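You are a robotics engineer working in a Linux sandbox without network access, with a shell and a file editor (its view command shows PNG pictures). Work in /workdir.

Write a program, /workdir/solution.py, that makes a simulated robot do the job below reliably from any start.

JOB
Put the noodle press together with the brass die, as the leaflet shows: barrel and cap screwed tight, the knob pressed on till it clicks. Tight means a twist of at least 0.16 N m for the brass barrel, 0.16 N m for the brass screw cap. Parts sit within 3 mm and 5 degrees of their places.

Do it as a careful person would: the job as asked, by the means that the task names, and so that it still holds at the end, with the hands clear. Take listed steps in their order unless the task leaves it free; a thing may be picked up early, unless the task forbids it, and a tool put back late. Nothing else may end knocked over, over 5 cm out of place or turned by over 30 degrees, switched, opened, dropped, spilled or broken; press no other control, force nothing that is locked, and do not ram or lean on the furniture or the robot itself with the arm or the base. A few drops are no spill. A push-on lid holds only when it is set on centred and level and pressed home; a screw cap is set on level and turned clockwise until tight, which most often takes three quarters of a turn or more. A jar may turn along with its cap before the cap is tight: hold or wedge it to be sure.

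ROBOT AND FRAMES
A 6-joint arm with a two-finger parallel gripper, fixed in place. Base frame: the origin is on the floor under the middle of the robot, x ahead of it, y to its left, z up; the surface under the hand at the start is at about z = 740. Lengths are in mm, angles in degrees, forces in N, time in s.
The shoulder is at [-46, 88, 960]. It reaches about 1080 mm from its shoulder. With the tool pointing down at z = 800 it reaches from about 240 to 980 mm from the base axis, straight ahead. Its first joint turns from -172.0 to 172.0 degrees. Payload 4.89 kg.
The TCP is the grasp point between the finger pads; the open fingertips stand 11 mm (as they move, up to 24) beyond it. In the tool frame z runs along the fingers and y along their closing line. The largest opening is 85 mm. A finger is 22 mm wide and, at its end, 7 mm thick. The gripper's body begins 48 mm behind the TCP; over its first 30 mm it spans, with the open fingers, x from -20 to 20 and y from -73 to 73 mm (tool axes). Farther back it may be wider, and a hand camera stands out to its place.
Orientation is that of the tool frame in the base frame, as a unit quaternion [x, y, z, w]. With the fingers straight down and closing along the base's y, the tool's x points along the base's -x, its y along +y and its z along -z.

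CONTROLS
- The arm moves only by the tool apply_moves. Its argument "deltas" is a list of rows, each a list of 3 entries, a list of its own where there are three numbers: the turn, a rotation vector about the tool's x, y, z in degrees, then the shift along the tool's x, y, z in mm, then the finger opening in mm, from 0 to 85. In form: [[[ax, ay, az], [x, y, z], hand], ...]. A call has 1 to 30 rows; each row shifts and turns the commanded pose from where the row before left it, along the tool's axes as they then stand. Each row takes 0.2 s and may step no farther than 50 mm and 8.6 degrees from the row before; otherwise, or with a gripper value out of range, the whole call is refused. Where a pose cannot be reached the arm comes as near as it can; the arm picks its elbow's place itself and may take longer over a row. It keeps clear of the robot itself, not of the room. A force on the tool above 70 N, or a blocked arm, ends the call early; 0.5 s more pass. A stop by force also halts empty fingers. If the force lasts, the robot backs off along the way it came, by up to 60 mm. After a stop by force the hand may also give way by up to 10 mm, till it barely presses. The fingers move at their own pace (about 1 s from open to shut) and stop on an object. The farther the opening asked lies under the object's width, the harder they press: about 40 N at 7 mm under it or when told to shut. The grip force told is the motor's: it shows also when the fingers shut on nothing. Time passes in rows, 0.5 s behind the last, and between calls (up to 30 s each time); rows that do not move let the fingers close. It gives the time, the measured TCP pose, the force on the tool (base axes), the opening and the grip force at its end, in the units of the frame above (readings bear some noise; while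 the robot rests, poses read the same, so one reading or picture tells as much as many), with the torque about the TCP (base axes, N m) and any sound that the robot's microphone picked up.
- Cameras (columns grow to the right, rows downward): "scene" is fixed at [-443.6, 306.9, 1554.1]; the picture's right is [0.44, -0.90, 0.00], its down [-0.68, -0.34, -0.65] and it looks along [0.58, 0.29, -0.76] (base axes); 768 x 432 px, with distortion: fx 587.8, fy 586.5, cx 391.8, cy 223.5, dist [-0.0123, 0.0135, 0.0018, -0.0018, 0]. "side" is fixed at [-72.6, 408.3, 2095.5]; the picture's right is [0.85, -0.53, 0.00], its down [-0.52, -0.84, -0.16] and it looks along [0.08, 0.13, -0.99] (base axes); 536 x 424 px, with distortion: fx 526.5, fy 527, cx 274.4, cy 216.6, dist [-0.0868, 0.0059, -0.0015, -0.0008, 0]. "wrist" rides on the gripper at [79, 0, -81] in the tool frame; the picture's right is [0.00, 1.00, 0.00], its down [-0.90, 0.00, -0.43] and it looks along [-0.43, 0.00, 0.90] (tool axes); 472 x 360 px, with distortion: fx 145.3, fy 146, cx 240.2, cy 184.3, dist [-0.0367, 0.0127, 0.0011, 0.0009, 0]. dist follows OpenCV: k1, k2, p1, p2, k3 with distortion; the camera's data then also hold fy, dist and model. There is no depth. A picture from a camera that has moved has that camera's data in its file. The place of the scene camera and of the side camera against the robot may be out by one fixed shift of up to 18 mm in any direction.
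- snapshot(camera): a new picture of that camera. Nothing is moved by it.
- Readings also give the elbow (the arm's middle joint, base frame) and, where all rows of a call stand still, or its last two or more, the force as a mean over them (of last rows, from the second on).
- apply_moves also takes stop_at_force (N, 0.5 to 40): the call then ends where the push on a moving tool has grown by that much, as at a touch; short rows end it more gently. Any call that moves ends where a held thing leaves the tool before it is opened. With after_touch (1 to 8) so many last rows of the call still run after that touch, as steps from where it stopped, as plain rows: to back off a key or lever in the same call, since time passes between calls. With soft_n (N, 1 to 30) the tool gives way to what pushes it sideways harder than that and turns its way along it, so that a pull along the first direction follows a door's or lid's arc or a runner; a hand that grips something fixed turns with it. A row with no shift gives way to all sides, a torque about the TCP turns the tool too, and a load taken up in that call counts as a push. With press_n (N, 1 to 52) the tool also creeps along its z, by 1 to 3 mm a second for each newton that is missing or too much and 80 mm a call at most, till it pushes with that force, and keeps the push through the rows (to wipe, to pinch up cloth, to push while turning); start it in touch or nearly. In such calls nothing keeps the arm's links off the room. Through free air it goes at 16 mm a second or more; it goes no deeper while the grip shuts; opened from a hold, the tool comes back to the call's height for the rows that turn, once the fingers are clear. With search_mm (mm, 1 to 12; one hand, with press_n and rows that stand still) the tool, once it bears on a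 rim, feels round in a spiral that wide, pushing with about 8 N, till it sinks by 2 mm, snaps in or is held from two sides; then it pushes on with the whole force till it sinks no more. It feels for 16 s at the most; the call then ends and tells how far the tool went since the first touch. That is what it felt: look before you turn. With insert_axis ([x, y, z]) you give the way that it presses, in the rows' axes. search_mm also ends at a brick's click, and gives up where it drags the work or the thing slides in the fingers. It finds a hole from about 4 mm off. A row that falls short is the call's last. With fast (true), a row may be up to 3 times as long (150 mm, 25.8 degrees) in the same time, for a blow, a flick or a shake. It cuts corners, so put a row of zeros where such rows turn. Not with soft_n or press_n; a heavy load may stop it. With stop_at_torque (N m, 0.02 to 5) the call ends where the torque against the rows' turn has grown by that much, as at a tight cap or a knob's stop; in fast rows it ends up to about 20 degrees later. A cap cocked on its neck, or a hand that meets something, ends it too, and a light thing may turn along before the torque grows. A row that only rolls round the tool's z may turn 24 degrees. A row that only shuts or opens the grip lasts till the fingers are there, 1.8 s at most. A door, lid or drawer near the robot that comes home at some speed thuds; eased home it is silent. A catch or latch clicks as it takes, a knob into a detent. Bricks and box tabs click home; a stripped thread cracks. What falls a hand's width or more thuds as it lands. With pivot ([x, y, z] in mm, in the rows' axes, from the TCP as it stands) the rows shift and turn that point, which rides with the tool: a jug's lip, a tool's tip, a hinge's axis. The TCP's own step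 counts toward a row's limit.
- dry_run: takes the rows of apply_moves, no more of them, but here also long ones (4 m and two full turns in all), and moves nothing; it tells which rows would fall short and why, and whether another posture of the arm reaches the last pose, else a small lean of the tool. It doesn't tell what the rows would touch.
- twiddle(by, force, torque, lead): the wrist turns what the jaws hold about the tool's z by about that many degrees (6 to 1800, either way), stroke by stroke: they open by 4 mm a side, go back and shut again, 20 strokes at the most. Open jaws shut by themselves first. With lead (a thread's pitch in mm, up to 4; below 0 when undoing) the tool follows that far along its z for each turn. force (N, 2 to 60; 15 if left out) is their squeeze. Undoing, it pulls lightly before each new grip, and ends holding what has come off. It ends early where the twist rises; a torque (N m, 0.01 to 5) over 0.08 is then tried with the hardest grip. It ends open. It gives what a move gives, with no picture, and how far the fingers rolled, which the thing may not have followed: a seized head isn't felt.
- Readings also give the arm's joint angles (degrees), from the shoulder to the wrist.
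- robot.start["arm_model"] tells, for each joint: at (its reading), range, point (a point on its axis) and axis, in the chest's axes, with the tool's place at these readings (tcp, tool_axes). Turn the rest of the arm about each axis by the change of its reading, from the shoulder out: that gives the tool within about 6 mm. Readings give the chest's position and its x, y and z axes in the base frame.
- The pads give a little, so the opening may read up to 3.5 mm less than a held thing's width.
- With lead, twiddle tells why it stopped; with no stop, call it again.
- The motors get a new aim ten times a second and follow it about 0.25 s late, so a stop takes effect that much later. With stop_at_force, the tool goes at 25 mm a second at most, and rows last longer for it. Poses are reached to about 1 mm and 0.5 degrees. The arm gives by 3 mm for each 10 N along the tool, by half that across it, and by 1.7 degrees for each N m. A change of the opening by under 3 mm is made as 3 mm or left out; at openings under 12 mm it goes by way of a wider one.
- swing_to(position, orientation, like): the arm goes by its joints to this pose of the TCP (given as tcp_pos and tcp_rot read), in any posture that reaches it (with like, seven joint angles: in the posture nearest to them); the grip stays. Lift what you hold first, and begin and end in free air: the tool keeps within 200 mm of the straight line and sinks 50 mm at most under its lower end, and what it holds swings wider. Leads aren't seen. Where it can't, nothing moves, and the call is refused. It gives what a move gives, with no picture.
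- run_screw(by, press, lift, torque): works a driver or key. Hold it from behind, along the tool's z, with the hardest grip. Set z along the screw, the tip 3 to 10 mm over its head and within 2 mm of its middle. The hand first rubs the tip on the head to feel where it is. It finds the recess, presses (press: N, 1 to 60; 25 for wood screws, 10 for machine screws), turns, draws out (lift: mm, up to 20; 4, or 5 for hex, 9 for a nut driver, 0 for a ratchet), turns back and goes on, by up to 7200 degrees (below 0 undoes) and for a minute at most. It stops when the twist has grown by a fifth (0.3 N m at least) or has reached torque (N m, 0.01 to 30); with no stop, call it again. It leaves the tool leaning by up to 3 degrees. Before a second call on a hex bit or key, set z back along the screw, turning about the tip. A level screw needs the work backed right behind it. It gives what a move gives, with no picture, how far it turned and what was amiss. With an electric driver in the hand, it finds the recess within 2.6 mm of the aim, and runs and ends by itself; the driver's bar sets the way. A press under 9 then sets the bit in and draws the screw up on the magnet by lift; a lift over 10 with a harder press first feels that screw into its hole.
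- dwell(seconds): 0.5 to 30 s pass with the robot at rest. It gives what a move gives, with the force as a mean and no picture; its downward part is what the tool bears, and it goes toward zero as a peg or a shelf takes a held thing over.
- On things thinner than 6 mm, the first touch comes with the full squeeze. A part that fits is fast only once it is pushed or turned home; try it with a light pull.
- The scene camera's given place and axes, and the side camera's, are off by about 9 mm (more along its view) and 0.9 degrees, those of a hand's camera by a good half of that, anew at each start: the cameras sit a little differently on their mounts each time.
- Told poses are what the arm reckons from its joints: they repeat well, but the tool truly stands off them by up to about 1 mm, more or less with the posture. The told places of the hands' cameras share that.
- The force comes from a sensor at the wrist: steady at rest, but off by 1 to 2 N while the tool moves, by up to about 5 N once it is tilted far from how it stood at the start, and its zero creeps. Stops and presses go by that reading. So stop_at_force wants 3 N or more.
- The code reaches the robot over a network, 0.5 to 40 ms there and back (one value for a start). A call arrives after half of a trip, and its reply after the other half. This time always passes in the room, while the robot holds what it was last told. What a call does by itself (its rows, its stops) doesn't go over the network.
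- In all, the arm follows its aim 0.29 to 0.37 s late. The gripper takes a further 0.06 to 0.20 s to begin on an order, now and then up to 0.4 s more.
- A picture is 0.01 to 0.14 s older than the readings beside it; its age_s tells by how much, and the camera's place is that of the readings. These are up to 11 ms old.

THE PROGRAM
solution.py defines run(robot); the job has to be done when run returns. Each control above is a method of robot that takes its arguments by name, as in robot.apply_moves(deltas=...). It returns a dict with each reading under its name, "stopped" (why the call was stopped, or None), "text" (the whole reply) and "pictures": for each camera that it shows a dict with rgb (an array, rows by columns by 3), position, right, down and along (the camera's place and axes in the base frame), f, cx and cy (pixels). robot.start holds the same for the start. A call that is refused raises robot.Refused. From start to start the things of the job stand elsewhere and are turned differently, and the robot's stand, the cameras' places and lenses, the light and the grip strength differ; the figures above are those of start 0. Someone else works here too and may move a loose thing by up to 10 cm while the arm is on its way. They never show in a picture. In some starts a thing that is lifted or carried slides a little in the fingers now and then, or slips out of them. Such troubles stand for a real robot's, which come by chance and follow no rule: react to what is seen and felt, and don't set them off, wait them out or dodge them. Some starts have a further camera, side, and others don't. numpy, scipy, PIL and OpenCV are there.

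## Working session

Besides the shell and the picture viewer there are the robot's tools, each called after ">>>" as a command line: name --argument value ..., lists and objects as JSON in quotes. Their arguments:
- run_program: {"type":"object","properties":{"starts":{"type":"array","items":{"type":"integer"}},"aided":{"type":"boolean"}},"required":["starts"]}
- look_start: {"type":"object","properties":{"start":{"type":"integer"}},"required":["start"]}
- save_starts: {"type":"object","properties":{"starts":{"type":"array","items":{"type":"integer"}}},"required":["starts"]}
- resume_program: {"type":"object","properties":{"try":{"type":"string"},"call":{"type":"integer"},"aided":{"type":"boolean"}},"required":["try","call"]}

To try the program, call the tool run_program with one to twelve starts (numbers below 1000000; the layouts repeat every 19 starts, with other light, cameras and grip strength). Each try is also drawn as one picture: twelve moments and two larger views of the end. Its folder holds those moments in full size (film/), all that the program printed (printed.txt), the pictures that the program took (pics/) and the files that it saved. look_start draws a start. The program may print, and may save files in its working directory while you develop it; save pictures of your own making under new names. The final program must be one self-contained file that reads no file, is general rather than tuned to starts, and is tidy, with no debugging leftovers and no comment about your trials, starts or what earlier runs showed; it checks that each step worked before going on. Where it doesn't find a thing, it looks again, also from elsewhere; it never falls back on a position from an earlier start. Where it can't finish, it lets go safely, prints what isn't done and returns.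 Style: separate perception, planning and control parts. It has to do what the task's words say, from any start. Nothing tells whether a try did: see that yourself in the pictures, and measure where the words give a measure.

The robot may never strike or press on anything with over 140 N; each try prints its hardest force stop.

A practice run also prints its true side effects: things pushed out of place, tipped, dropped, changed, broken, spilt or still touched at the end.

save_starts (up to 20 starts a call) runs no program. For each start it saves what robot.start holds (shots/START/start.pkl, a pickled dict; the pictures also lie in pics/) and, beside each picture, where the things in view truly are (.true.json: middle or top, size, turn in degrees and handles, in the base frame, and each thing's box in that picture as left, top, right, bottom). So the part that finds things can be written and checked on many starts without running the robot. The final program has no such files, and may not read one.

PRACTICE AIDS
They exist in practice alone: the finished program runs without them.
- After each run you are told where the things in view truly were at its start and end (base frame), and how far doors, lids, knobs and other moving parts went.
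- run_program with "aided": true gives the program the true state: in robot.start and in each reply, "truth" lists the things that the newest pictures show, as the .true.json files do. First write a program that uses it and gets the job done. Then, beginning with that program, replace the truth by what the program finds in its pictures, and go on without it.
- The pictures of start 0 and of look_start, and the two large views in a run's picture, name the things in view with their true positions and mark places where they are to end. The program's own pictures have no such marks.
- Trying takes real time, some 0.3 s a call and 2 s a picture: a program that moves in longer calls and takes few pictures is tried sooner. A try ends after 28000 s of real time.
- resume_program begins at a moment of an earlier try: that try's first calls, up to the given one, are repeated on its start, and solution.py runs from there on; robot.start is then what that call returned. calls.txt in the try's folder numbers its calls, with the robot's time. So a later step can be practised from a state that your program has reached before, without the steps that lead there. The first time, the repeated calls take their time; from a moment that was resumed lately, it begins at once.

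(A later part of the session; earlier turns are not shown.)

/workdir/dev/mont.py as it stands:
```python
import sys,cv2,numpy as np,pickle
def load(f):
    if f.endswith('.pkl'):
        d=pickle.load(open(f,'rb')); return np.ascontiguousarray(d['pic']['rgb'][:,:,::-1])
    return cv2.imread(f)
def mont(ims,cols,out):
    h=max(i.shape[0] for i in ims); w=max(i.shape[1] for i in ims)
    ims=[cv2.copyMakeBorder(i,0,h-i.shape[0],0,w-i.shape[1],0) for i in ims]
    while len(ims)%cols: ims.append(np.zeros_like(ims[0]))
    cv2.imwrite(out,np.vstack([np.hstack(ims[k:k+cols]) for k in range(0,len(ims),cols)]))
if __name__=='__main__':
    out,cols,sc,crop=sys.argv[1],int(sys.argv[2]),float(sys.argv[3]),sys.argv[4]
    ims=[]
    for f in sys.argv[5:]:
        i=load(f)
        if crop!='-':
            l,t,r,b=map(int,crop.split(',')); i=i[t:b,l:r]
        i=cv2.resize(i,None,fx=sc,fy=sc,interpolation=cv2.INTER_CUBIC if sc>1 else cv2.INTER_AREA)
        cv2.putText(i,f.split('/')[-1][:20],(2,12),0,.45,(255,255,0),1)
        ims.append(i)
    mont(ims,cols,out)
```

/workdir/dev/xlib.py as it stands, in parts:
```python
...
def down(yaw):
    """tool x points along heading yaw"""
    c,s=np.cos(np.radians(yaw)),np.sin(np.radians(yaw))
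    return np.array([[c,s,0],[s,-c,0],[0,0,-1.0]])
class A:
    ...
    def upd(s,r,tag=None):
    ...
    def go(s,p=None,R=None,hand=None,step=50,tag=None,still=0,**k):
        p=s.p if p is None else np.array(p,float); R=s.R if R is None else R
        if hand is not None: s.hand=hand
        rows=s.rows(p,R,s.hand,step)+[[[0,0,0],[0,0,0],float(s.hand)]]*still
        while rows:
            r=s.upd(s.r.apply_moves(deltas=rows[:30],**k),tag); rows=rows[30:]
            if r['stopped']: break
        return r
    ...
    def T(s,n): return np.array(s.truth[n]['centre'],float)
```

View /workdir/v/a.png

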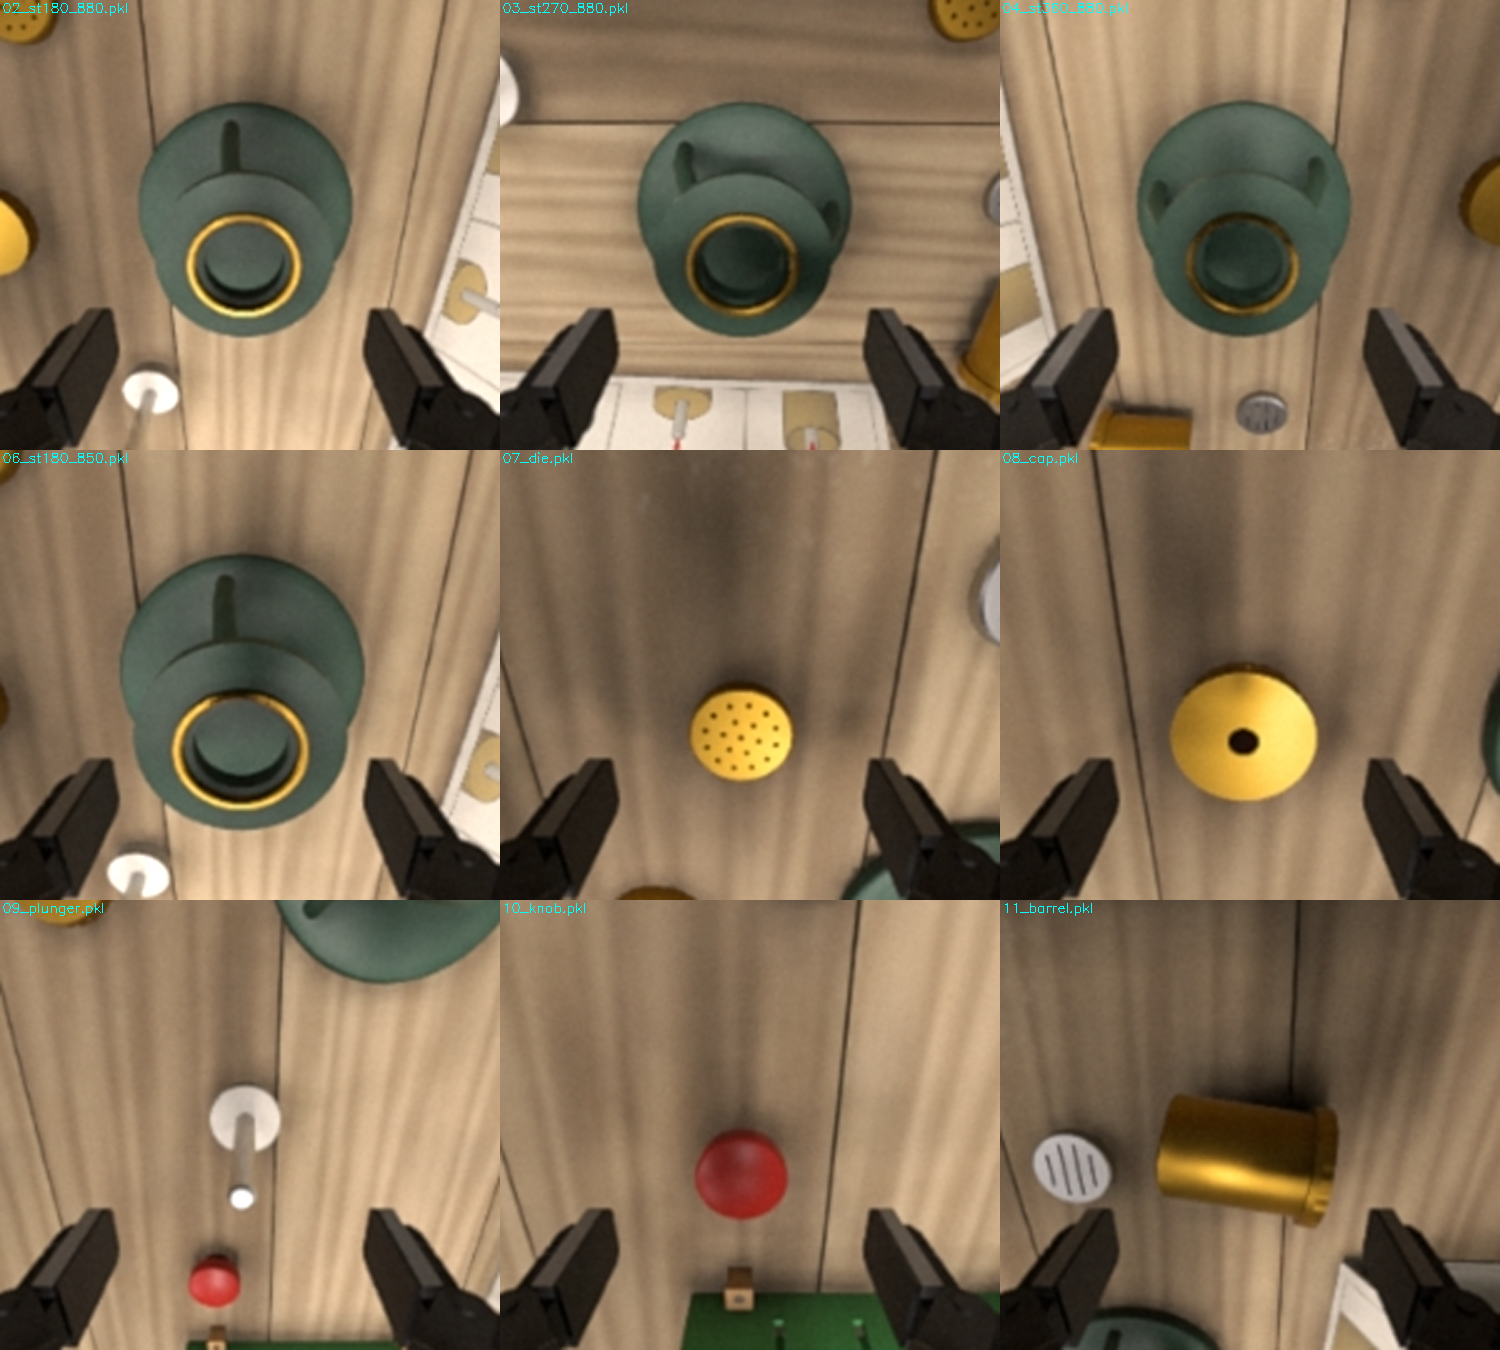

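```bash
cd /workdir/dev && cat > x2.py <<'E'
def run(robot):
    a=A(robot)
    st=a.T('press stand')
    def show(t):
        rv=np.degrees(Rot.from_matrix(down(180).T@a.R).as_rotvec())
        print(t,a.last['t'],a.p,np.round(rv,2))
    a.go([st[0],st[1],900],down(180)); show('go')
    a.upd(robot.dwell(seconds=1)); show('dwell')
    def mv(r,t,n=1,still=0):
        a.upd(robot.apply_moves(deltas=[[r,t,85]]*n+[[[0,0,0],[0,0,0],85]]*still)); show(f'{r} {t} {n} {still}')
    for i in range(3): mv([0,0,0],[0,0,0])
    for i in range(5): mv([0,0,0],[0.3,0,0])
    for i in range(5): mv([0,0,0],[-0.3,0,0])
    for i in range(3): mv([0,0,0],[0,0.5,0])
    for i in range(3): mv([0,0,0],[0,-0.5,0])
    for i in range(4): mv([0.2,0,0],[0,0,0])
    for i in range(4): mv([-0.2,0,0],[0,0,0])
    for i in range(3):
        mv([0,0,0],[0,0,10]); mv([0,0,0],[0,0,-10])
    for i in range(2):
        mv([0,0,0],[0,0,-40],2); mv([0,0,0],[0,0,40],2)
    for i in range(2):
        mv([0,0,0],[40,0,0],2,3); mv([0,0,0],[-40,0,0],2,3)
    for i in range(2):
        mv([0,0,8],[0,0,0],2,3); mv([0,0,-8],[0,0,0],2,3)
    for i in range(2):
        mv([0,8,0],[0,0,0],2); mv([0,-8,0],[0,0,0],2)
    mv([0,0,8],[40,0,0],1,2); mv([0,0,-8],[0,0,0],1,2)
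E
cat xlib.py x2.py > ../solution.py
```

```text
(no output)
```

>>> run_program --starts '[2]' --aided true

```text
start 2: the program ran to its end; ended at 59 s after 53 calls; force stops 0; side effects: none; picture: runs/004_start2/film.png
truly, at the start (base frame, mm): press stand middle [522.0, 543.0, 781.0], turned -152.0 degrees; brass noodle die middle [502.0, 869.0, 745.0], turned -8.0 degrees; plunger middle [728.0, 470.0, 794.0], turned 45.0 degrees; brass barrel middle [556.0, 707.0, 777.0], turned -29.0 degrees; brass screw cap middle [375.0, 649.0, 747.0], turned -54.0 degrees; red knob middle [591.0, 382.0, 755.0], turned -178.0 degrees
truly, at the end (base frame, mm): press stand middle [522.0, 543.0, 781.0], turned -152.0 degrees; brass noodle die middle [502.0, 869.0, 745.0], turned -8.0 degrees; plunger middle [728.0, 470.0, 794.0], turned 45.0 degrees; brass barrel middle [556.0, 707.0, 777.0], turned -29.0 degrees; brass screw cap middle [375.0, 649.0, 747.0], turned -54.0 degrees; red knob middle [591.0, 382.0, 755.0], turned -178.0 degrees; steel ribbon die middle [407.0, 718.0, 745.0], turned -45.0 degrees; noodle press leaflet middle [786.0, 746.0, 873.0], turned -56.0 degrees; long green strip middle [783.0, 334.0, 764.0], turned 45.0 degrees; long green strip middle [809.0, 308.0, 764.0], turned 45.0 degrees
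] [0, 0.5, 0] 1 0 17.5 [521.8 543.7 900.2] [ 0.  0. -0.]
[0, 0, 0] [0, 0.5, 0] 1 0 18.4 [521.8 543.6 900.2] [ 0.  0. -0.]
[0, 0, 0] [0, -0.5, 0] 1 0 19.3 [521.8 543.6 900.2] [ 0.  0. -0.]
[0, 0, 0] [0, -0.5, 0] 1 0 20.2 [521.8 543.6 900.2] [ 0.  0. -0.]
[0, 0, 0] [0, -0.5, 0] 1 0 21.2 [522.1 542.5 900.1] [ 0.  0. -0.]
[0.2, 0, 0] [0, 0, 0] 1 0 22.1 [522.1 542.5 900.1] [ 0.  0. -0.]
[0.2, 0, 0] [0, 0, 0] 1 0 23.0 [522.2 542.6 900.1] [ 0.46 -0.11 -0.  ]
[0.2, 0, 0] [0, 0, 0] 1 0 23.9 [522.1 542.6 900.1] [ 0.46 -0.11 -0.  ]
[0.2, 0, 0] [0, 0, 0] 1 0 24.9 [522.1 542.6 900.1] [ 0.46 -0.11 -0.  ]
[-0.2, 0, 0] [0, 0, 0] 1 0 25.8 [522.1 542.6 900.1] [ 0.46 -0.11 -0.  ]
[-0.2, 0, 0] [0, 0, 0] 1 0 26.7 [522.1 542.6 900.1] [ 0.46 -0.11 -0.  ]
[-0.2, 0, 0] [0, 0, 0] 1 0 27.6 [522.1 542.6 900.1] [ 0.46 -0.11 -0.  ]
[-0.2, 0, 0] [0, 0, 0] 1 0 28.5 [522.1 542.5 900.1] [ 0.  0. -0.]
[0, 0, 0] [0, 0, 10] 1 0 29.4 [521.9 542.5 890.3] [ 0.  0. -0.]
[0, 0, 0] [0, 0, -10] 1 0 30.4 [521.9 542.4 900.4] [ 0.  0. -0.]
[0, 0, 0] [0, 0, 10] 1 0 31.3 [522.1 542.3 889.8] [ 0.  0. -0.]
[0, 0, 0] [0, 0, -10] 1 0 32.2 [522.  542.5 900.2] [ 0.  0. -0.]
[0, 0, 0] [0, 0, 10] 1 0 33.1 [522.1 542.4 889.9] [ 0.  0. -0.]
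[0, 0, 0] [0, 0, -10] 1 0 34.0 [522.2 542.4 900.1] [ 0.  0. -0.]
[0, 0, 0] [0, 0, -40] 2 0 35.2 [522.1 542.5 979.5] [-0.   -0.11 -0.  ]
[0, 0, 0] [0, 0, 40] 2 0 36.3 [522.6 542.7 900.3] [ 0.11 -0.   -0.  ]
[0, 0, 0] [0, 0, -40] 2 0 37.4 [521.6 542.5 980. ] [-0.   -0.11 -0.  ]
[0, 0, 0] [0, 0, 40] 2 0 38.5 [522.4 542.9 900.2] [ 0.11 -0.   -0.  ]
[0, 0, 0] [40, 0, 0] 2 3 40.2 [442.3 542.8 899.8] [ 0.  0. -0.]
[0, 0, 0] [-40, 0, 0] 2 3 42.0 [522.  542.5 900.4] [ 0.  0. -0.]
[0, 0, 0] [40, 0, 0] 2 3 43.7 [442.  541.9 899.9] [ 0.  0. -0.]
[0, 0, 0] [-40, 0, 0] 2 3 45.4 [522.1 542.7 900.1] [ 0.  0. -0.]
[0, 0, 8] [0, 0, 0] 2 3 47.1 [522.  542.8 900.2] [ 0.    0.   15.98]
[0, 0, -8] [0, 0, 0] 2 3 48.9 [522.1 542.8 900.2] [ 0.    0.   -0.11]
[0, 0, 8] [0, 0, 0] 2 3 50.6 [522.1 542.8 900.2] [ 0.    0.   15.87]
[0, 0, -8] [0, 0, 0] 2 3 52.3 [522.1 542.8 900.3] [0.   0.   0.11]
[0, 8, 0] [0, 0, 0] 2 0 53.4 [521.6 542.6 900.3] [-0.11 15.74 -0.  ]
[0, -8, 0] [0, 0, 0] 2 0 54.5 [522.2 542.6 900.2] [ 0.23  0.11 -0.  ]
[0, 8, 0] [0, 0, 0] 2 0 55.7 [522.1 542.2 900. ] [ 0.12 15.87 -0.  ]
[0, -8, 0] [0, 0, 0] 2 0 56.8 [522.  542.6 900.2] [-0.11  0.34 -0.11]
[0, 0, 8] [40, 0, 0] 1 2 58.1 [481.6 542.2 900.2] [-0.11  0.11  8.14]
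[0, 0, -8] [0, 0, 0] 1 2 59.4 [481.7 542.2 900.1] [-0.11  0.11 -0.  ]
```

```bash
cd /workdir; cat runs/004*/printed.txt
```

```text
go 2.2 [522.1 542.4 900.1] [ 0.11  0.11 -0.  ]
dwell 3.7 [521.9 542.4 900.1] [ 0.  0. -0.]
[0, 0, 0] [0, 0, 0] 1 0 4.6 [521.9 542.4 900.1] [ 0.  0. -0.]
[0, 0, 0] [0, 0, 0] 1 0 5.5 [521.9 542.4 900.1] [ 0.  0. -0.]
[0, 0, 0] [0, 0, 0] 1 0 6.4 [521.9 542.4 900.1] [ 0.  0. -0.]
[0, 0, 0] [0.3, 0, 0] 1 0 7.4 [521.9 542.4 900.1] [ 0.  0. -0.]
[0, 0, 0] [0.3, 0, 0] 1 0 8.3 [521.9 542.4 900.1] [ 0.  0. -0.]
[0, 0, 0] [0.3, 0, 0] 1 0 9.2 [520.9 542.3 900.2] [ 0.  0. -0.]
[0, 0, 0] [0.3, 0, 0] 1 0 10.1 [521.  542.3 900.2] [ 0.  0. -0.]
[0, 0, 0] [0.3, 0, 0] 1 0 11.1 [521.  542.3 900.2] [ 0.  0. -0.]
[0, 0, 0] [-0.3, 0, 0] 1 0 12.0 [521.  542.3 900.2] [ 0.  0. -0.]
[0, 0, 0] [-0.3, 0, 0] 1 0 12.9 [521.  542.3 900.2] [ 0.  0. -0.]
[0, 0, 0] [-0.3, 0, 0] 1 0 13.8 [521.  542.3 900.2] [ 0.  0. -0.]
[0, 0, 0] [-0.3, 0, 0] 1 0 14.7 [522.  542.4 900.3] [ 0.  0. -0.]
[0, 0, 0] [-0.3, 0, 0] 1 0 15.7 [522.  542.4 900.2] [ 0.  0. -0.]
[0, 0, 0] [0, 0.5, 0] 1 0 16.6 [522.  542.4 900.2] [ 0.  0. -0.]
[0, 0, 0] [0, 0.5, 0] 1 0 17.5 [521.8 543.7 900.2] [ 0.  0. -0.]
[0, 0, 0] [0, 0.5, 0] 1 0 18.4 [521.8 543.6 900.2] [ 0.  0. -0.]
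[0, 0, 0] [0, -0.5, 0] 1 0 19.3 [521.8 543.6 900.2] [ 0.  0. -0.]
[0, 0, 0] [0, -0.5, 0] 1 0 20.2 [521.8 543.6 900.2] [ 0.  0. -0.]
[0, 0, 0] [0, -0.5, 0] 1 0 21.2 [522.1 542.5 900.1] [ 0.  0. -0.]
[0.2, 0, 0] [0, 0, 0] 1 0 22.1 [522.1 542.5 900.1] [ 0.  0. -0.]
[0.2, 0, 0] [0, 0, 0] 1 0 23.0 [522.2 542.6 900.1] [ 0.46 -0.11 -0.  ]
[0.2, 0, 0] [0, 0, 0] 1 0 23.9 [522.1 542.6 900.1] [ 0.46 -0.11 -0.  ]
[0.2, 0, 0] [0, 0, 0] 1 0 24.9 [522.1 542.6 900.1] [ 0.46 -0.11 -0.  ]
[-0.2, 0, 0] [0, 0, 0] 1 0 25.8 [522.1 542.6 900.1] [ 0.46 -0.11 -0.  ]
[-0.2, 0, 0] [0, 0, 0] 1 0 26.7 [522.1 542.6 900.1] [ 0.46 -0.11 -0.  ]
[-0.2, 0, 0] [0, 0, 0] 1 0 27.6 [522.1 542.6 900.1] [ 0.46 -0.11 -0.  ]
[-0.2, 0, 0] [0, 0, 0] 1 0 28.5 [522.1 542.5 900.1] [ 0.  0. -0.]
[0, 0, 0] [0, 0, 10] 1 0 29.4 [521.9 542.5 890.3] [ 0.  0. -0.]
[0, 0, 0] [0, 0, -10] 1 0 30.4 [521.9 542.4 900.4] [ 0.  0. -0.]
[0, 0, 0] [0, 0, 10] 1 0 31.3 [522.1 542.3 889.8] [ 0.  0. -0.]
[0, 0, 0] [0, 0, -10] 1 0 32.2 [522.  542.5 900.2] [ 0.  0. -0.]
[0, 0, 0] [0, 0, 10] 1 0 33.1 [522.1 542.4 889.9] [ 0.  0. -0.]
[0, 0, 0] [0, 0, -10] 1 0 34.0 [522.2 542.4 900.1] [ 0.  0. -0.]
[0, 0, 0] [0, 0, -40] 2 0 35.2 [522.1 542.5 979.5] [-0.   -0.11 -0.  ]
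[0, 0, 0] [0, 0, 40] 2 0 36.3 [522.6 542.7 900.3] [ 0.11 -0.   -0.  ]
[0, 0, 0] [0, 0, -40] 2 0 37.4 [521.6 542.5 980. ] [-0.   -0.11 -0.  ]
[0, 0, 0] [0, 0, 40] 2 0 38.5 [522.4 542.9 900.2] [ 0.11 -0.   -0.  ]
[0, 0, 0] [40, 0, 0] 2 3 40.2 [442.3 542.8 899.8] [ 0.  0. -0.]
[0, 0, 0] [-40, 0, 0] 2 3 42.0 [522.  542.5 900.4] [ 0.  0. -0.]
[0, 0, 0] [40, 0, 0] 2 3 43.7 [442.  541.9 899.9] [ 0.  0. -0.]
[0, 0, 0] [-40, 0, 0] 2 3 45.4 [522.1 542.7 900.1] [ 0.  0. -0.]
[0, 0, 8] [0, 0, 0] 2 3 47.1 [522.  542.8 900.2] [ 0.    0.   15.98]
[0, 0, -8] [0, 0, 0] 2 3 48.9 [522.1 542.8 900.2] [ 0.    0.   -0.11]
[0, 0, 8] [0, 0, 0] 2 3 50.6 [522.1 542.8 900.2] [ 0.    0.   15.87]
[0, 0, -8] [0, 0, 0] 2 3 52.3 [522.1 542.8 900.3] [0.   0.   0.11]
[0, 8, 0] [0, 0, 0] 2 0 53.4 [521.6 542.6 900.3] [-0.11 15.74 -0.  ]
[0, -8, 0] [0, 0, 0] 2 0 54.5 [522.2 542.6 900.2] [ 0.23  0.11 -0.  ]
[0, 8, 0] [0, 0, 0] 2 0 55.7 [522.1 542.2 900. ] [ 0.12 15.87 -0.  ]
[0, -8, 0] [0, 0, 0] 2 0 56.8 [522.  542.6 900.2] [-0.11  0.34 -0.11]
[0, 0, 8] [40, 0, 0] 1 2 58.1 [481.6 542.2 900.2] [-0.11  0.11  8.14]
[0, 0, -8] [0, 0, 0] 1 2 59.4 [481.7 542.2 900.1] [-0.11  0.11 -0.  ]
```

```bash
cd /workdir; cat > /tmp/a.py <<'E'
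import pickle,json,glob,numpy as np,cv2
for i in range(19):
    s=pickle.load(open(f'shots/{i}/start.pkl','rb'))
    m=s['arm_model']; P=np.array(m['point']); ax=np.array(m['axis'])
    T={}
    for f in glob.glob(f'shots/{i}/pics/*.true.json'):
        for t in json.load(open(f))['things']: T[t['name']]=t
    b=P[0][:2]+np.array(s['chest position'][:2])
    print(i,s['chest position'],P[0],'j',s['joint angles'],{n.split()[-1]:int(np.linalg.norm(np.array(t['centre'][:2])-b)) for n,t in T.items() if n.split()[-1] in('die','cap','plunger','knob','barrel','stand') and 'steel' not in n})
    if i in (2,3): print(m)
E
python3 /tmp/a.py
```

```text
0 [0.0, 0.1, 960.0] [60.  0.  0.] j [50.1, 16.6, 0.0, 92.5, 109.1, 90.0, 50.1] {'stand': 660, 'die': 564, 'plunger': 589, 'barrel': 782, 'cap': 488, 'knob': 600}
1 [-0.1, -0.0, 960.0] [60.  0.  0.] j [39.4, -10.9, 0.0, 118.8, 107.8, 90.0, 39.4] {'stand': 783, 'die': 676, 'plunger': 718, 'barrel': 588, 'cap': 586, 'knob': 869}
2 [-0.1, 0.0, 959.9] [60.  0.  0.] j [46.0, -0.4, 0.0, 98.7, 98.3, 90.0, 46.0] {'stand': 713, 'die': 974, 'plunger': 816, 'barrel': 863, 'cap': 721, 'knob': 654}
{'at': [45.98, -0.37, 0.0, 98.68, 98.29, 90.04, 45.96], 'range': [[-170.0, 170.0], [-95.0, 112.0], [0.0, 0.0], [2.0, 164.0], [-66.0, 273.0], [-170.0, 170.0], [-175.0, 175.0]], 'point': [[60.0, 0.0, 0.0], [-39.2, 95.9, 0.0], [-39.2, 95.9, 0.0], [53.0, 2.9, 425.0], [322.6, 281.8, 368.3], [231.3, 370.1, 368.3], [300.8, 441.9, 268.3]], 'axis': [[0.0, 0.0, 1.0], [-0.7191, 0.6949, 0.0], [0.0, 0.0, 0.0], [-0.7191, 0.6949, 0.0], [0.7191, -0.6949, 0.0], [-0.6949, -0.7191, 0.0004], [0.0002, -0.0007, -1.0]], 'slides': [False, False, False, False, False, False, False], 'tcp': [300.8, 441.8, 126.3], 'tool_axes': [[-1.0, -0.0003, -0.0002], [-0.0003, 1.0, -0.0007],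 [0.0002, -0.0007, -1.0]]}
3 [-0.1, -0.0, 959.9] [60.  0.  0.] j [6.1, 0.1, 0.0, 100.5, 100.7, 90.0, 6.2] {'stand': 784, 'die': 615, 'plunger': 651, 'barrel': 684, 'cap': 826, 'knob': 905}
{'at': [6.11, 0.14, 0.0, 100.5, 100.67, 90.01, 6.16], 'range': [[-170.0, 170.0], [-95.0, 112.0], [0.0, 0.0], [2.0, 164.0], [-66.0, 273.0], [-170.0, 170.0], [-175.0, 175.0]], 'point': [[60.0, 0.0, 0.0], [45.3, 137.2, 0.0], [45.3, 137.2, 0.0], [60.3, 7.1, 425.0], [443.4, 48.1, 352.6], [429.9, 174.4, 352.6], [529.3, 185.0, 252.7]], 'axis': [[0.0, 0.0, 1.0], [-0.1065, 0.9943, 0.0], [0.0, 0.0, 0.0], [-0.1065, 0.9943, 0.0], [0.1065, -0.9943, 0.0], [-0.9943, -0.1065, -0.0005], [0.0005, -0.0001, -1.0]], 'slides': [False, False, False, False, False, False, False], 'tcp': [529.4, 185.0, 110.6], 'tool_axes': [[-1.0, 0.0007, -0.0005], [0.0007, 1.0, -0.0001], [0.0005, -0.0001, -1.0]]}
4 [0.0, -0.1, 959.9] [60.  0.  0.] j [73.5, -5.8, 0.0, 112.3, 106.5, 90.0, 73.5] {'stand': 770, 'die': 701, 'plunger': 780, 'barrel': 867, 'cap': 694, 'knob': 755}
5 [-0.2, -0.0, 959.9] [60.  0.  0.] j [83.4, 18.0, 0.0, 89.2, 107.2, 90.0, 83.4] {'stand': 783, 'die': 910, 'plunger': 595, 'barrel': 678, 'cap': 877, 'knob': 694}
6 [-0.1, 0.1, 960.1] [60.  0.  0.] j [-4.6, 0.8, 0.0, 105.1, 106.0, 90.0, -4.6] {'stand': 671, 'die': 505, 'plunger': 517, 'barrel': 795, 'cap': 547, 'knob': 742}
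7 [0.0, -0.1, 960.0] [60.  0.  0.] j [110.9, 8.2, 0.0, 98.2, 106.4, 90.0, 110.8] {'stand': 742, 'die': 533, 'plunger': 764, 'barrel': 572, 'cap': 593, 'knob': 676}
8 [-0.1, -0.1, 960.0] [60.  0.  0.] j [93.1, 21.4, 0.0, 79.4, 100.9, 90.0, 93.1] {'stand': 749, 'die': 609, 'plunger': 891, 'barrel': 816, 'cap': 515, 'knob': 616}
9 [0.1, 0.0, 959.9] [60.  0.  0.] j [8.6, 1.5, 0.0, 104.9, 106.3, 89.9, 8.6] {'stand': 661, 'die': 418, 'plunger': 509, 'barrel': 763, 'cap': 537, 'knob': 585}
10 [-0.1, -0.1, 960.0] [60.  0.  0.] j [96.1, -0.2, 0.0, 112.1, 111.9, 89.9, 96.1] {'stand': 739, 'die': 598, 'plunger': 601, 'barrel': 799, 'cap': 744, 'knob': 619}
11 [0.0, 0.0, 959.9] [60.  0.  0.] j [21.7, 4.8, 0.0, 92.6, 97.4, 89.9, 21.8] {'stand': 840, 'die': 697, 'plunger': 862, 'barrel': 881, 'cap': 602, 'knob': 705}
12 [0.1, -0.0, 960.0] [60.  0.  0.] j [76.3, -2.7, 0.0, 102.6, 99.8, 90.0, 76.3] {'stand': 622, 'die': 718, 'plunger': 641, 'barrel': 467, 'cap': 553, 'knob': 648}
13 [0.0, -0.0, 959.9] [60.  0.  0.] j [82.3, -3.0, 0.0, 110.8, 107.7, 90.0, 82.3] {'stand': 740, 'die': 860, 'plunger': 670, 'barrel': 564, 'cap': 840, 'knob': 606}
14 [-0.1, -0.1, 960.0] [60.  0.  0.] j [46.2, 10.0, 0.0, 92.2, 102.3, 90.0, 46.2] {'stand': 610, 'die': 580, 'plunger': 441, 'barrel': 724, 'cap': 603, 'knob': 471}
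15 [-0.1, -0.1, 960.1] [60.  0.  0.] j [120.3, 12.6, 0.0, 84.5, 97.1, 90.1, 120.2] {'stand': 695, 'die': 744, 'plunger': 772, 'barrel': 654, 'cap': 774, 'knob': 636}
16 [-0.1, 0.1, 960.1] [60.  0.  0.] j [60.8, -8.0, 0.0, 104.6, 96.6, 90.0, 60.8] {'stand': 664, 'die': 881, 'plunger': 791, 'barrel': 821, 'cap': 806, 'knob': 740}
17 [-0.0, -0.1, 960.0] [60.  0.  0.] j [64.9, -5.3, 0.0, 102.9, 97.6, 90.0, 64.9] {'stand': 691, 'die': 723, 'plunger': 455, 'barrel': 785, 'cap': 473, 'knob': 710}
18 [0.0, 0.0, 959.8] [60.  0.  0.] j [-9.3, -3.5, 0.0, 99.5, 96.1, 90.0, -9.3] {'stand': 571, 'die': 582, 'plunger': 667, 'barrel': 747, 'cap': 705, 'knob': 527}
```

```bash
cd /workdir/dev && cat > xlib.py <<'E'
import numpy as np, cv2, pickle, time
from scipy.spatial.transform import Rotation as Rot
def down(yaw):
    c,s=np.cos(np.radians(yaw)),np.sin(np.radians(yaw))
    return np.array([[c,s,0],[s,-c,0],[0,0,-1.0]])
def ext(o): return np.interp(o,[0,10,30,44,58,70,85],[24.3,24.4,23.7,22.1,19.5,16.3,10.9])
class A:
    def __init__(s,robot):
        s.r=robot; s.last=robot.start; s.hand=min(85,robot.start['opening']); s.n=0
        s.truth={}; s.upd(robot.start); s.sync()
    def sync(s): s.cp,s.cR=s.p.copy(),s.R.copy()
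    def upd(s,r,tag=None):
        if 'tcp_pos' in r:
            s.last=r; s.p=np.array(r['tcp_pos'],float); s.R=Rot.from_quat(r['tcp_rot']).as_matrix()
        for x in r.get('truth') or []: s.truth[x['name']]=x
        if tag:
            L=[l for l in r['text'].split('\n') if not l.startswith(('chest','elbow','joints allow','tcp_rot'))]
            tilt=np.degrees(np.arccos(min(1,-s.R[2,2])))
            print('--',tag,'|',' | '.join(L).replace('joint angles','j').replace('tcp_pos: ','').replace('ft_force','F').replace('grip_force','gf').replace('opening','o'),'tilt %.1f'%tilt)
        return r
    def rows(s,p,R,hand,step=50,ang=8.4):
        p0,R0=s.cp,s.cR
        rv=Rot.from_matrix(R0.T@R).as_rotvec()
        n=max(1,int(np.ceil(max(np.linalg.norm(p-p0)/(step*.99),np.degrees(np.linalg.norm(rv))/ang))))
        out=[];Rc=R0
        for i in range(n):
            out.append([np.degrees(rv/n).tolist(),(Rc.T@(p-p0)/n).tolist(),float(hand)])
            Rc=Rc@Rot.from_rotvec(rv/n).as_matrix()
        return out
    def go(s,p=None,R=None,hand=None,step=50,tag=None,still=0,**k):
        p=s.cp if p is None else np.array(p,float); R=s.cR if R is None else R
        if hand is not None: s.hand=hand
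        rows=s.rows(p,R,s.hand,step)+[[[0,0,0],[0,0,0],float(s.hand)]]*still
        while rows:
            r=s.upd(s.r.apply_moves(deltas=rows[:30],**k),tag); rows=rows[30:]
            if r['stopped']: break
        if r['stopped']:
            d=p-s.cp; n=np.linalg.norm(d)
            if n>0: s.cp=s.cp+d*np.clip((s.p-s.cp)@d/n**2,0,1)
        else: s.cp,s.cR=p,R
        return r
    def z(s,z,**k): return s.go([s.cp[0],s.cp[1],z],**k)
    def raw(s,n=1,tag=None,row=None,**k):
        r=s.upd(s.r.apply_moves(deltas=[(row or [[0,0,0],[0,0,0]])+[float(s.hand)]]*n,**k),tag); s.sync(); return r
    def grip(s,o,tag=None):
        s.hand=o
        return s.upd(s.r.apply_moves(deltas=[[[0,0,0],[0,0,0],float(o)]]),tag)
    def snap(s,cam='wrist',name=None):
        r=s.r.snapshot(camera=cam); s.upd(r)
        s.n+=1
        pickle.dump(dict(pic=r['pictures'][cam],p=s.p,R=s.R,truth=dict(s.truth),opening=s.last['opening']),open(f'{s.n:02d}_{name or cam}.pkl','wb'))
        return r
    def T(s,n): return np.array(s.truth[n]['centre'],float)
    def pt(s,*ns):
        for n in ns: t=s.truth[n]; print('   TRUE',n,t['centre'],t['yaw'],t['tilt'],t['foot_top_z'])
E
cat > x3.py <<'E'
def run(robot):
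    a=A(robot)
    st=a.T('press stand'); Y=down(180)
    a.go([st[0],st[1],860],Y,still=1); a.snap(name='stand')
    a.z(900)
    c=a.T('brass noodle die')
    a.go([c[0],c[1],900],down(180),hand=62); a.z(790,still=1); a.snap(name='die')
    a.z(745+ext(44),tag='at die'); a.grip(30,tag='grip'); a.z(790,still=1); a.snap(name='dieheld')
    a.z(900); a.go([st[0],st[1],900]); a.z(860,still=1); a.snap(name='dieover'); a.pt('brass noodle die','press stand')
    a.z(835,step=1.1,stop_at_force=5,tag='die down'); a.snap(name='diein'); a.pt('brass noodle die')
    a.grip(56,tag='open'); a.z(860,still=1); a.snap(name='dieleft'); a.pt('brass noodle die')
    a.grip(12); a.z(850); a.z(825,step=1.1,stop_at_force=5,tag='touch die'); a.z(900); a.grip(75)
    c=a.T('brass barrel')
    a.go([c[0],c[1],900]); a.z(850,still=1); a.snap(name='barrel'); a.z(815-25+ext(52),tag='at barrel'); a.grip(35,tag='grip')
    a.z(915,still=1,tag='lift'); a.snap(name='barrelheld'); a.go([st[0],st[1],915]); a.z(900,still=1); a.snap(name='barrelover'); a.pt('brass barrel')
    a.z(875,step=1.1,stop_at_force=6,tag='barrel down'); a.snap(name='barrelon'); a.pt('brass barrel','press stand')
    a.snap('scene')
    for i in range(3):
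        r=a.upd(robot.twiddle(by=540,force=30,torque=0.25,lead=2),'twiddle'); a.sync(); a.hand=r['opening']
        a.snap(name='tw'); a.pt('brass barrel','press stand')
E
cat xlib.py x3.py > ../solution.py
```

```text
(no output)
```

>>> run_program --starts '[3]' --aided true

```text
start 3: the program ran to its end; ended at 146 s after 43 calls; force stops 0; side effects: none; picture: runs/005_start3/film.png
truly, at the start (base frame, mm): press stand middle [823.0, 182.0, 781.0], turned -2.0 degrees; brass noodle die middle [621.0, 254.0, 745.0], turned 171.0 degrees; plunger middle [711.0, 3.0, 794.0], turned -171.0 degrees; brass barrel middle [699.0, 245.0, 777.0], turned -15.0 degrees; brass screw cap middle [886.0, 36.0, 747.0], turned -155.0 degrees; red knob middle [958.0, 119.0, 755.0], turned -40.0 degrees; steel ribbon die middle [630.0, 145.0, 745.0], turned 0.0 degrees; dough trough middle [390.0, 315.0, 775.0], turned 2.0 degrees
truly, at the end (base frame, mm): press stand middle [823.0, 182.0, 781.0], turned -3.0 degrees; brass noodle die middle [823.0, 182.0, 823.0], turned 171.0 degrees; plunger middle [711.0, 3.0, 794.0], turned -171.0 degrees; brass barrel middle [823.0, 182.0, 856.0], turned -12.0 degrees; brass screw cap middle [886.0, 36.0, 747.0], turned -155.0 degrees; red knob middle [958.0, 119.0, 755.0], turned -40.0 degrees; steel ribbon die middle [630.0, 145.0, 745.0], turned 0.0 degrees; noodle press leaflet middle [844.0, 439.0, 873.0], turned -9.0 degrees; long green strip middle [1168.0, 140.0, 764.0], turned 90.0 degrees; long green strip middle [1204.0, 140.0, 764.0], turned 90.0 degrees; long green strip middle [1240.0, 140.0, 764.0], turned 90.0 degrees
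13.2, 90.0, 3.7] | stopped in row 5: the force on the tool changed by as much as was asked; the commanded pose now lies on the row's line, as far along as the tool got tilt 0.0
-- at barrel | t: 31.1 | [699.2, 244.7, 812.0] | F: [-0.2, 0.5, 1.0] | torque: [-0.07, -0.02, -0.03] | o: 75.2 | gf: 0.0 | j: [9.7, 38.0, 0.0, 89.9, 127.9, 90.0, 9.7] tilt 0.0
-- grip | t: 32.8 | [699.2, 244.8, 812.0] | F: [-0.6, 1.4, 1.4] | mean force: [-0.36, 1.08, 1.19] | torque: [-0.17, -0.09, -0.01] | o: 50.8 | gf: 50.4 | j: [9.7, 38.0, 0.0, 89.9, 127.9, 90.0, 9.7] tilt 0.0
-- lift | t: 34.2 | [699.1, 244.9, 916.6] | F: [-0.9, 0.7, -2.3] | torque: [-0.1, -0.12, -0.03] | o: 50.8 | gf: 50.8 | j: [9.7, 30.7, 0.0, 84.5, 115.2, 90.0, 9.7] tilt 0.0
   TRUE brass barrel [823.0, 182.0, 867.0] -15.0 0 [830.0, 905.0]
-- barrel down | t: 38.8 | [823.5, 182.4, 894.6] | F: [-1.2, 0.6, -2.9] | torque: [0.0, -0.09, 0.0] | o: 50.8 | gf: 50.8 | j: [3.6, 45.1, 0.0, 63.2, 108.2, 90.0, 3.6] | stopped in row 8: the force on the tool changed by as much as was asked; the commanded pose now lies on the row's line, as far along as the tool got tilt 0.1
   TRUE brass barrel [823.0, 182.0, 860.0] -15.0 0 [823.0, 898.0]
   TRUE press stand [823.0, 182.0, 781.0] -2.0 0 [740.0, 823.0]
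-- twiddle | t: 81.1 | [822.8, 182.1, 892.9] | F: [-1.0, 0.0, 0.2] | mean force: [-1.17, 0.22, -0.05] | torque: [0.0, -0.14, -0.02] | o: 64.4 | gf: 0.0 | j: [3.4, 45.0, 0.0, 63.7, 108.8, 89.4, 3.1] | fingers rolled: 540.0 | strokes: 5 tilt 0.6
   TRUE brass barrel [823.0, 182.0, 858.0] 166.0 0 [820.0, 895.0]
   TRUE press stand [823.0, 182.0, 781.0] -2.0 0 [740.0, 823.0]
-- twiddle | t: 133.0 | [823.1, 182.1, 891.6] | F: [-0.8, 0.2, 1.4] | mean force: [-0.78, 0.16, 1.48] | torque: [-0.04, -0.11, -0.02] | o: 64.0 | gf: 0.1 | j: [3.5, 45.1, 0.0, 63.8, 109.1, 89.7, 0.5] | fingers rolled: 511.0 | strokes: 6 | stopped: the twist at the wrist rose to the torque asked for tilt 0.4
   TRUE brass barrel [823.0, 182.0, 856.0] -9.0 0 [818.0, 893.0]
   TRUE press stand [823.0, 182.0, 781.0] -2.0 0 [740.0, 823.0]
-- twiddle | t: 146.3 | [823.1, 182.2, 891.7] | F: [0.1, 0.0, 1.0] | mean force: [0.03, 0.05, 1.05] | torque: [-0.02, 0.03, -0.02] | o: 64.0 | gf: 0.0 | j: [3.5, 45.1, 0.0, 63.8, 109.2, 89.8, 4.6] | fingers rolled: 0.0 | strokes: 2 | stopped: the twist at the wrist rose to the torque asked for tilt 0.4
   TRUE brass barrel [823.0, 182.0, 856.0] -12.0 0 [818.0, 893.0]
   TRUE press stand [823.0, 182.0, 781.0] -3.0 0 [740.0, 823.0]
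```

```bash
cd /workdir; cat runs/005*/printed.txt | head -22; ls runs/005*
```

```text
-- at die | t: 7.7 | [621.4, 254.4, 767.3] | F: [-1.6, -0.2, 0.5] | torque: [0.02, -0.22, -0.02] | o: 62.4 | gf: 0.0 | j: [11.8, 35.4, 0.0, 104.0, 139.4, 90.0, 11.9] tilt 0.0
-- grip | t: 9.2 | [621.3, 254.4, 767.3] | F: [-1.5, 0.0, 1.0] | mean force: [-1.42, -0.08, 0.7] | torque: [0.02, -0.21, 0.0] | o: 43.2 | gf: 50.7 | j: [11.8, 35.3, 0.0, 104.0, 139.4, 90.0, 11.8] tilt 0.0
   TRUE brass noodle die [823.0, 182.0, 838.0] 171.0 0 [833.0, 843.0]
   TRUE press stand [823.0, 182.0, 781.0] -2.0 0 [740.0, 823.0]
-- die down | t: 18.5 | [823.3, 182.2, 845.2] | F: [-0.9, 0.2, 0.6] | torque: [-0.05, -0.09, -0.01] | o: 43.2 | gf: 50.5 | j: [3.6, 47.7, 0.0, 66.1, 113.9, 90.0, 3.6] | stopped in row 18: the force on the tool changed by as much as was asked; the commanded pose now lies on the row's line, as far along as the tool got tilt 0.1
   TRUE brass noodle die [823.0, 182.0, 823.0] 171.0 0 [818.0, 828.0]
-- open | t: 19.8 | [823.2, 182.2, 845.2] | F: [-1.0, 0.4, 0.4] | mean force: [-0.99, 0.37, 0.34] | torque: [-0.07, -0.13, 0.0] | o: 56.4 | gf: 0.0 | j: [3.6, 47.7, 0.0, 66.1, 113.9, 90.0, 3.6] tilt 0.1
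   TRUE brass noodle die [823.0, 182.0, 823.0] 171.0 0 [818.0, 828.0]
-- touch die | t: 24.8 | [823.0, 182.3, 852.0] | F: [-0.7, 0.2, 1.5] | torque: [-0.03, -0.17, 0.0] | o: 12.0 | gf: 0.1 | j: [3.6, 47.3, 0.0, 65.9, 113.2, 90.0, 3.7] | stopped in row 5: the force on the tool changed by as much as was asked; the commanded pose now lies on the row's line, as far along as the tool got tilt 0.0
-- at barrel | t: 31.1 | [699.2, 244.7, 812.0] | F: [-0.2, 0.5, 1.0] | torque: [-0.07, -0.02, -0.03] | o: 75.2 | gf: 0.0 | j: [9.7, 38.0, 0.0, 89.9, 127.9, 90.0, 9.7] tilt 0.0
-- grip | t: 32.8 | [699.2, 244.8, 812.0] | F: [-0.6, 1.4, 1.4] | mean force: [-0.36, 1.08, 1.19] | torque: [-0.17, -0.09, -0.01] | o: 50.8 | gf: 50.4 | j: [9.7, 38.0, 0.0, 89.9, 127.9, 90.0, 9.7] tilt 0.0
-- lift | t: 34.2 | [699.1, 244.9, 916.6] | F: [-0.9, 0.7, -2.3] | torque: [-0.1, -0.12, -0.03] | o: 50.8 | gf: 50.8 | j: [9.7, 30.7, 0.0, 84.5, 115.2, 90.0, 9.7] tilt 0.0
   TRUE brass barrel [823.0, 182.0, 867.0] -15.0 0 [830.0, 905.0]
-- barrel down | t: 38.8 | [823.5, 182.4, 894.6] | F: [-1.2, 0.6, -2.9] | torque: [0.0, -0.09, 0.0] | o: 50.8 | gf: 50.8 | j: [3.6, 45.1, 0.0, 63.2, 108.2, 90.0, 3.6] | stopped in row 8: the force on the tool changed by as much as was asked; the commanded pose now lies on the row's line, as far along as the tool got tilt 0.1
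   TRUE brass barrel [823.0, 182.0, 860.0] -15.0 0 [823.0, 898.0]
   TRUE press stand [823.0, 182.0, 781.0] -2.0 0 [740.0, 823.0]
-- twiddle | t: 81.1 | [822.8, 182.1, 892.9] | F: [-1.0, 0.0, 0.2] | mean force: [-1.17, 0.22, -0.05] | torque: [0.0, -0.14, -0.02] | o: 64.4 | gf: 0.0 | j: [3.4, 45.0, 0.0, 63.7, 108.8, 89.4, 3.1] | fingers rolled: 540.0 | strokes: 5 tilt 0.6
   TRUE brass barrel [823.0, 182.0, 858.0] 166.0 0 [820.0, 895.0]
   TRUE press stand [823.0, 182.0, 781.0] -2.0 0 [740.0, 823.0]
-- twiddle | t: 133.0 | [823.1, 182.1, 891.6] | F: [-0.8, 0.2, 1.4] | mean force: [-0.78, 0.16, 1.48] | torque: [-0.04, -0.11, -0.02] | o: 64.0 | gf: 0.1 | j: [3.5, 45.1, 0.0, 63.8, 109.1, 89.7, 0.5] | fingers rolled: 511.0 | strokes: 6 | stopped: the twist at the wrist rose to the torque asked for tilt 0.4
   TRUE brass barrel [823.0, 182.0, 856.0] -9.0 0 [818.0, 893.0]
   TRUE press stand [823.0, 182.0, 781.0] -2.0 0 [740.0, 823.0]
01_stand.pkl
02_die.pkl
03_dieheld.pkl
04_dieover.pkl
05_diein.pkl
06_dieleft.pkl
07_barrel.pkl
08_barrelheld.pkl
09_barrelover.pkl
10_barrelon.pkl
11_scene.pkl
12_tw.pkl
13_tw.pkl
14_tw.pkl
calls.txt
film
film.png
pics
printed.txt
solution.py
```

```bash
cd /workdir; python3 dev/mont.py v/a.png 4 1.6 125,70,355,300 runs/005_start3/{01,02,03,04,05,06,07,08,09,10,12,14}*.pkl; tail -3 runs/005_start3/calls.txt
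```

```text
41 133.1 s snapshot
42 146.3 s twiddle
43 146.4 s snapshot
```

View /workdir/v/a.png

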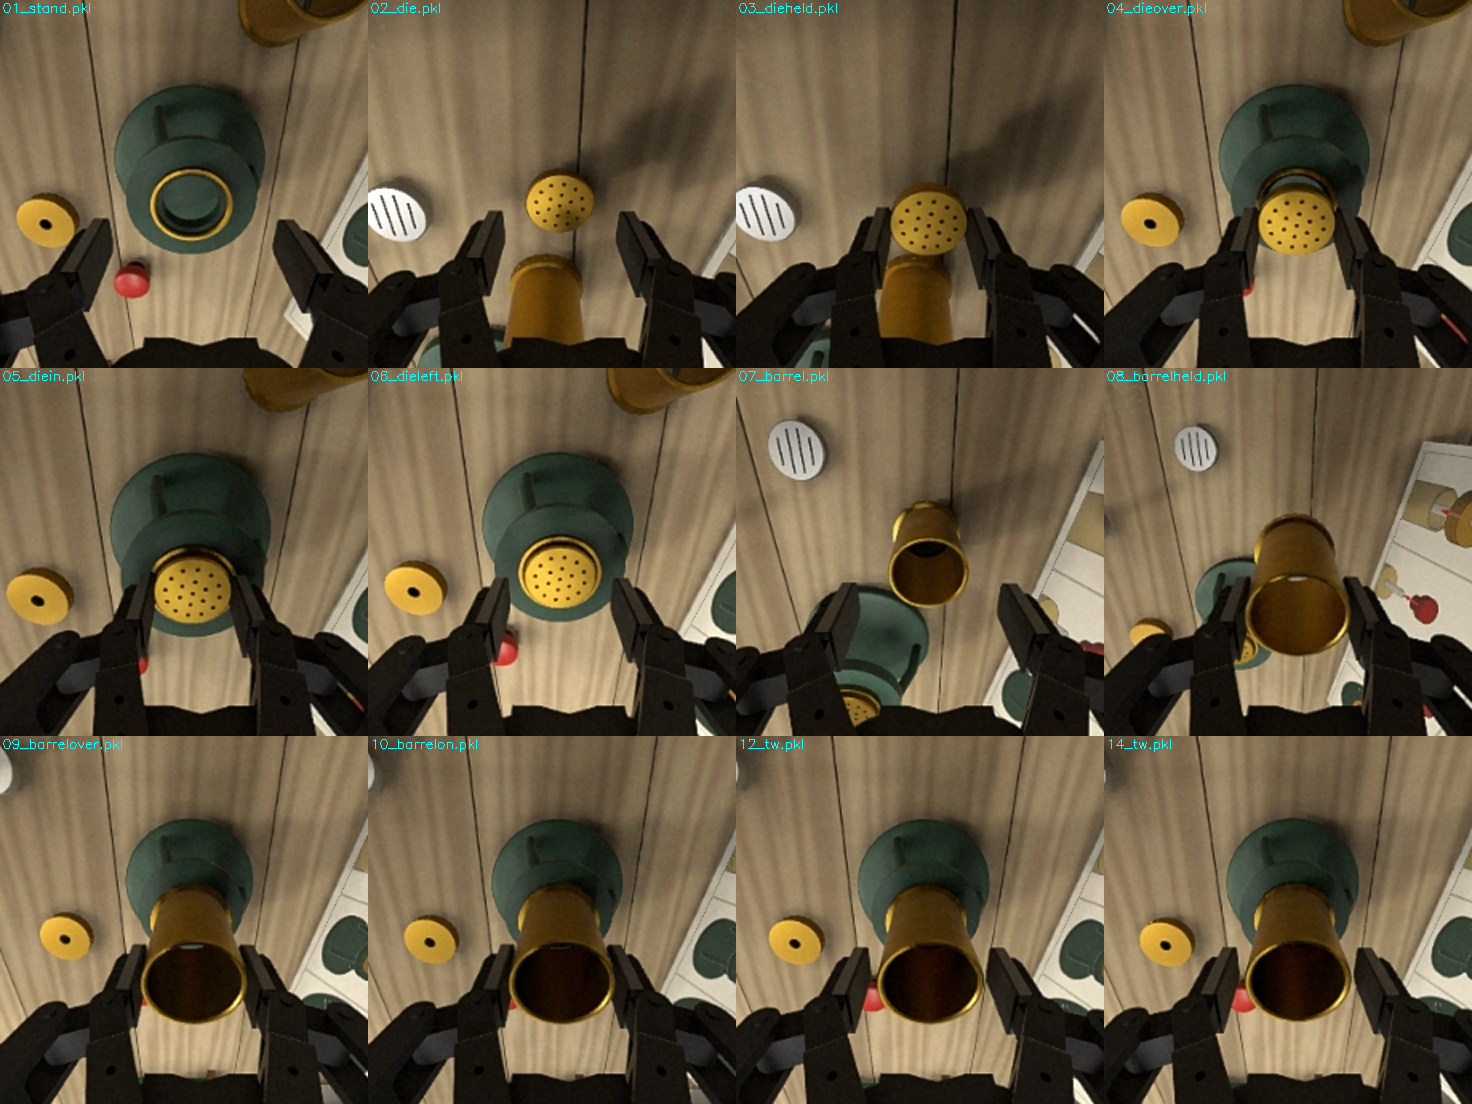

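```bash
cd /workdir/dev && cat > x4.py <<'E'
def run(robot):
    a=A.__new__(A); a.r=robot; a.truth={}; a.n=0; a.hand=64
    a.upd(robot.dwell(seconds=.5)); a.sync()
    st=np.array([823,182.]); Y=down(180)
    a.grip(75); a.go([st[0],st[1],935],Y,still=1); a.snap(name='onbarrel')
    c=np.array([711,3.])
    a.go([c[0],c[1],935],hand=40); a.z(885,still=1); a.snap(name='plunger')
    a.z(848-28+ext(10),tag='at'); a.grip(0,tag='grip'); a.z(905,still=1); a.snap(name='plheld'); a.pt('plunger')
    a.z(1020); a.go([st[0],st[1],1020]); a.z(1003,still=1,tag='over'); a.snap(name='plover'); a.pt('plunger')
    a.z(985,step=1.1,stop_at_force=4,tag='enter'); a.z(925,step=5,stop_at_force=4,tag='down'); a.snap(name='plin'); a.pt('plunger')
    a.grip(40); a.z(975,still=1); a.snap(name='plleft'); a.pt('plunger')
    c=np.array([886,36.])
    a.go([c[0],c[1],975],hand=75); a.z(790,still=1); a.snap(name='cap'); a.z(743+ext(58)); a.grip(45,tag='grip'); a.z(800,still=1); a.snap(name='capheld')
    a.z(975); a.go([st[0],st[1],975],still=1); a.snap(name='capover'); a.pt('brass screw cap')
    a.z(940,step=1.1,stop_at_force=4,tag='enter'); a.z(895,step=3,stop_at_force=5,tag='down'); a.snap(name='capon'); a.pt('brass screw cap')
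    for i in range(2):
        r=a.upd(robot.twiddle(by=1500,force=30,torque=0.22,lead=1.5),'twiddle'); a.sync(); a.hand=r['opening']
        a.snap(name='tw'); a.pt('brass screw cap','brass barrel','press stand')
    a.grip(80); a.z(975,still=1); a.snap(name='capleft')
    c=np.array([958,119.])
    a.go([c[0],c[1],975],Y,hand=60); a.z(810,still=1); a.snap(name='knob'); a.z(750+ext(40),tag='at'); a.grip(28,tag='grip'); a.z(820,still=1); a.snap(name='knobheld'); a.pt('red knob')
    a.z(990); a.go([st[0],st[1],990],still=1); a.snap(name='knobover'); a.pt('red knob','plunger')
    a.z(940,step=1.1,stop_at_force=5,tag='down'); a.snap(name='knobon'); a.pt('red knob','plunger')
    for f in (10,20,30,45):
        a.raw(5,press_n=f,tag=f'press{f}'); a.snap(name='pr'); a.pt('red knob','plunger')
    a.grip(60); a.z(1020,still=1); a.snap(name='end'); a.snap('scene');a.pt('red knob','plunger','brass screw cap')
E
cat xlib.py x4.py > ../solution.py
```

```text
(no output)
```

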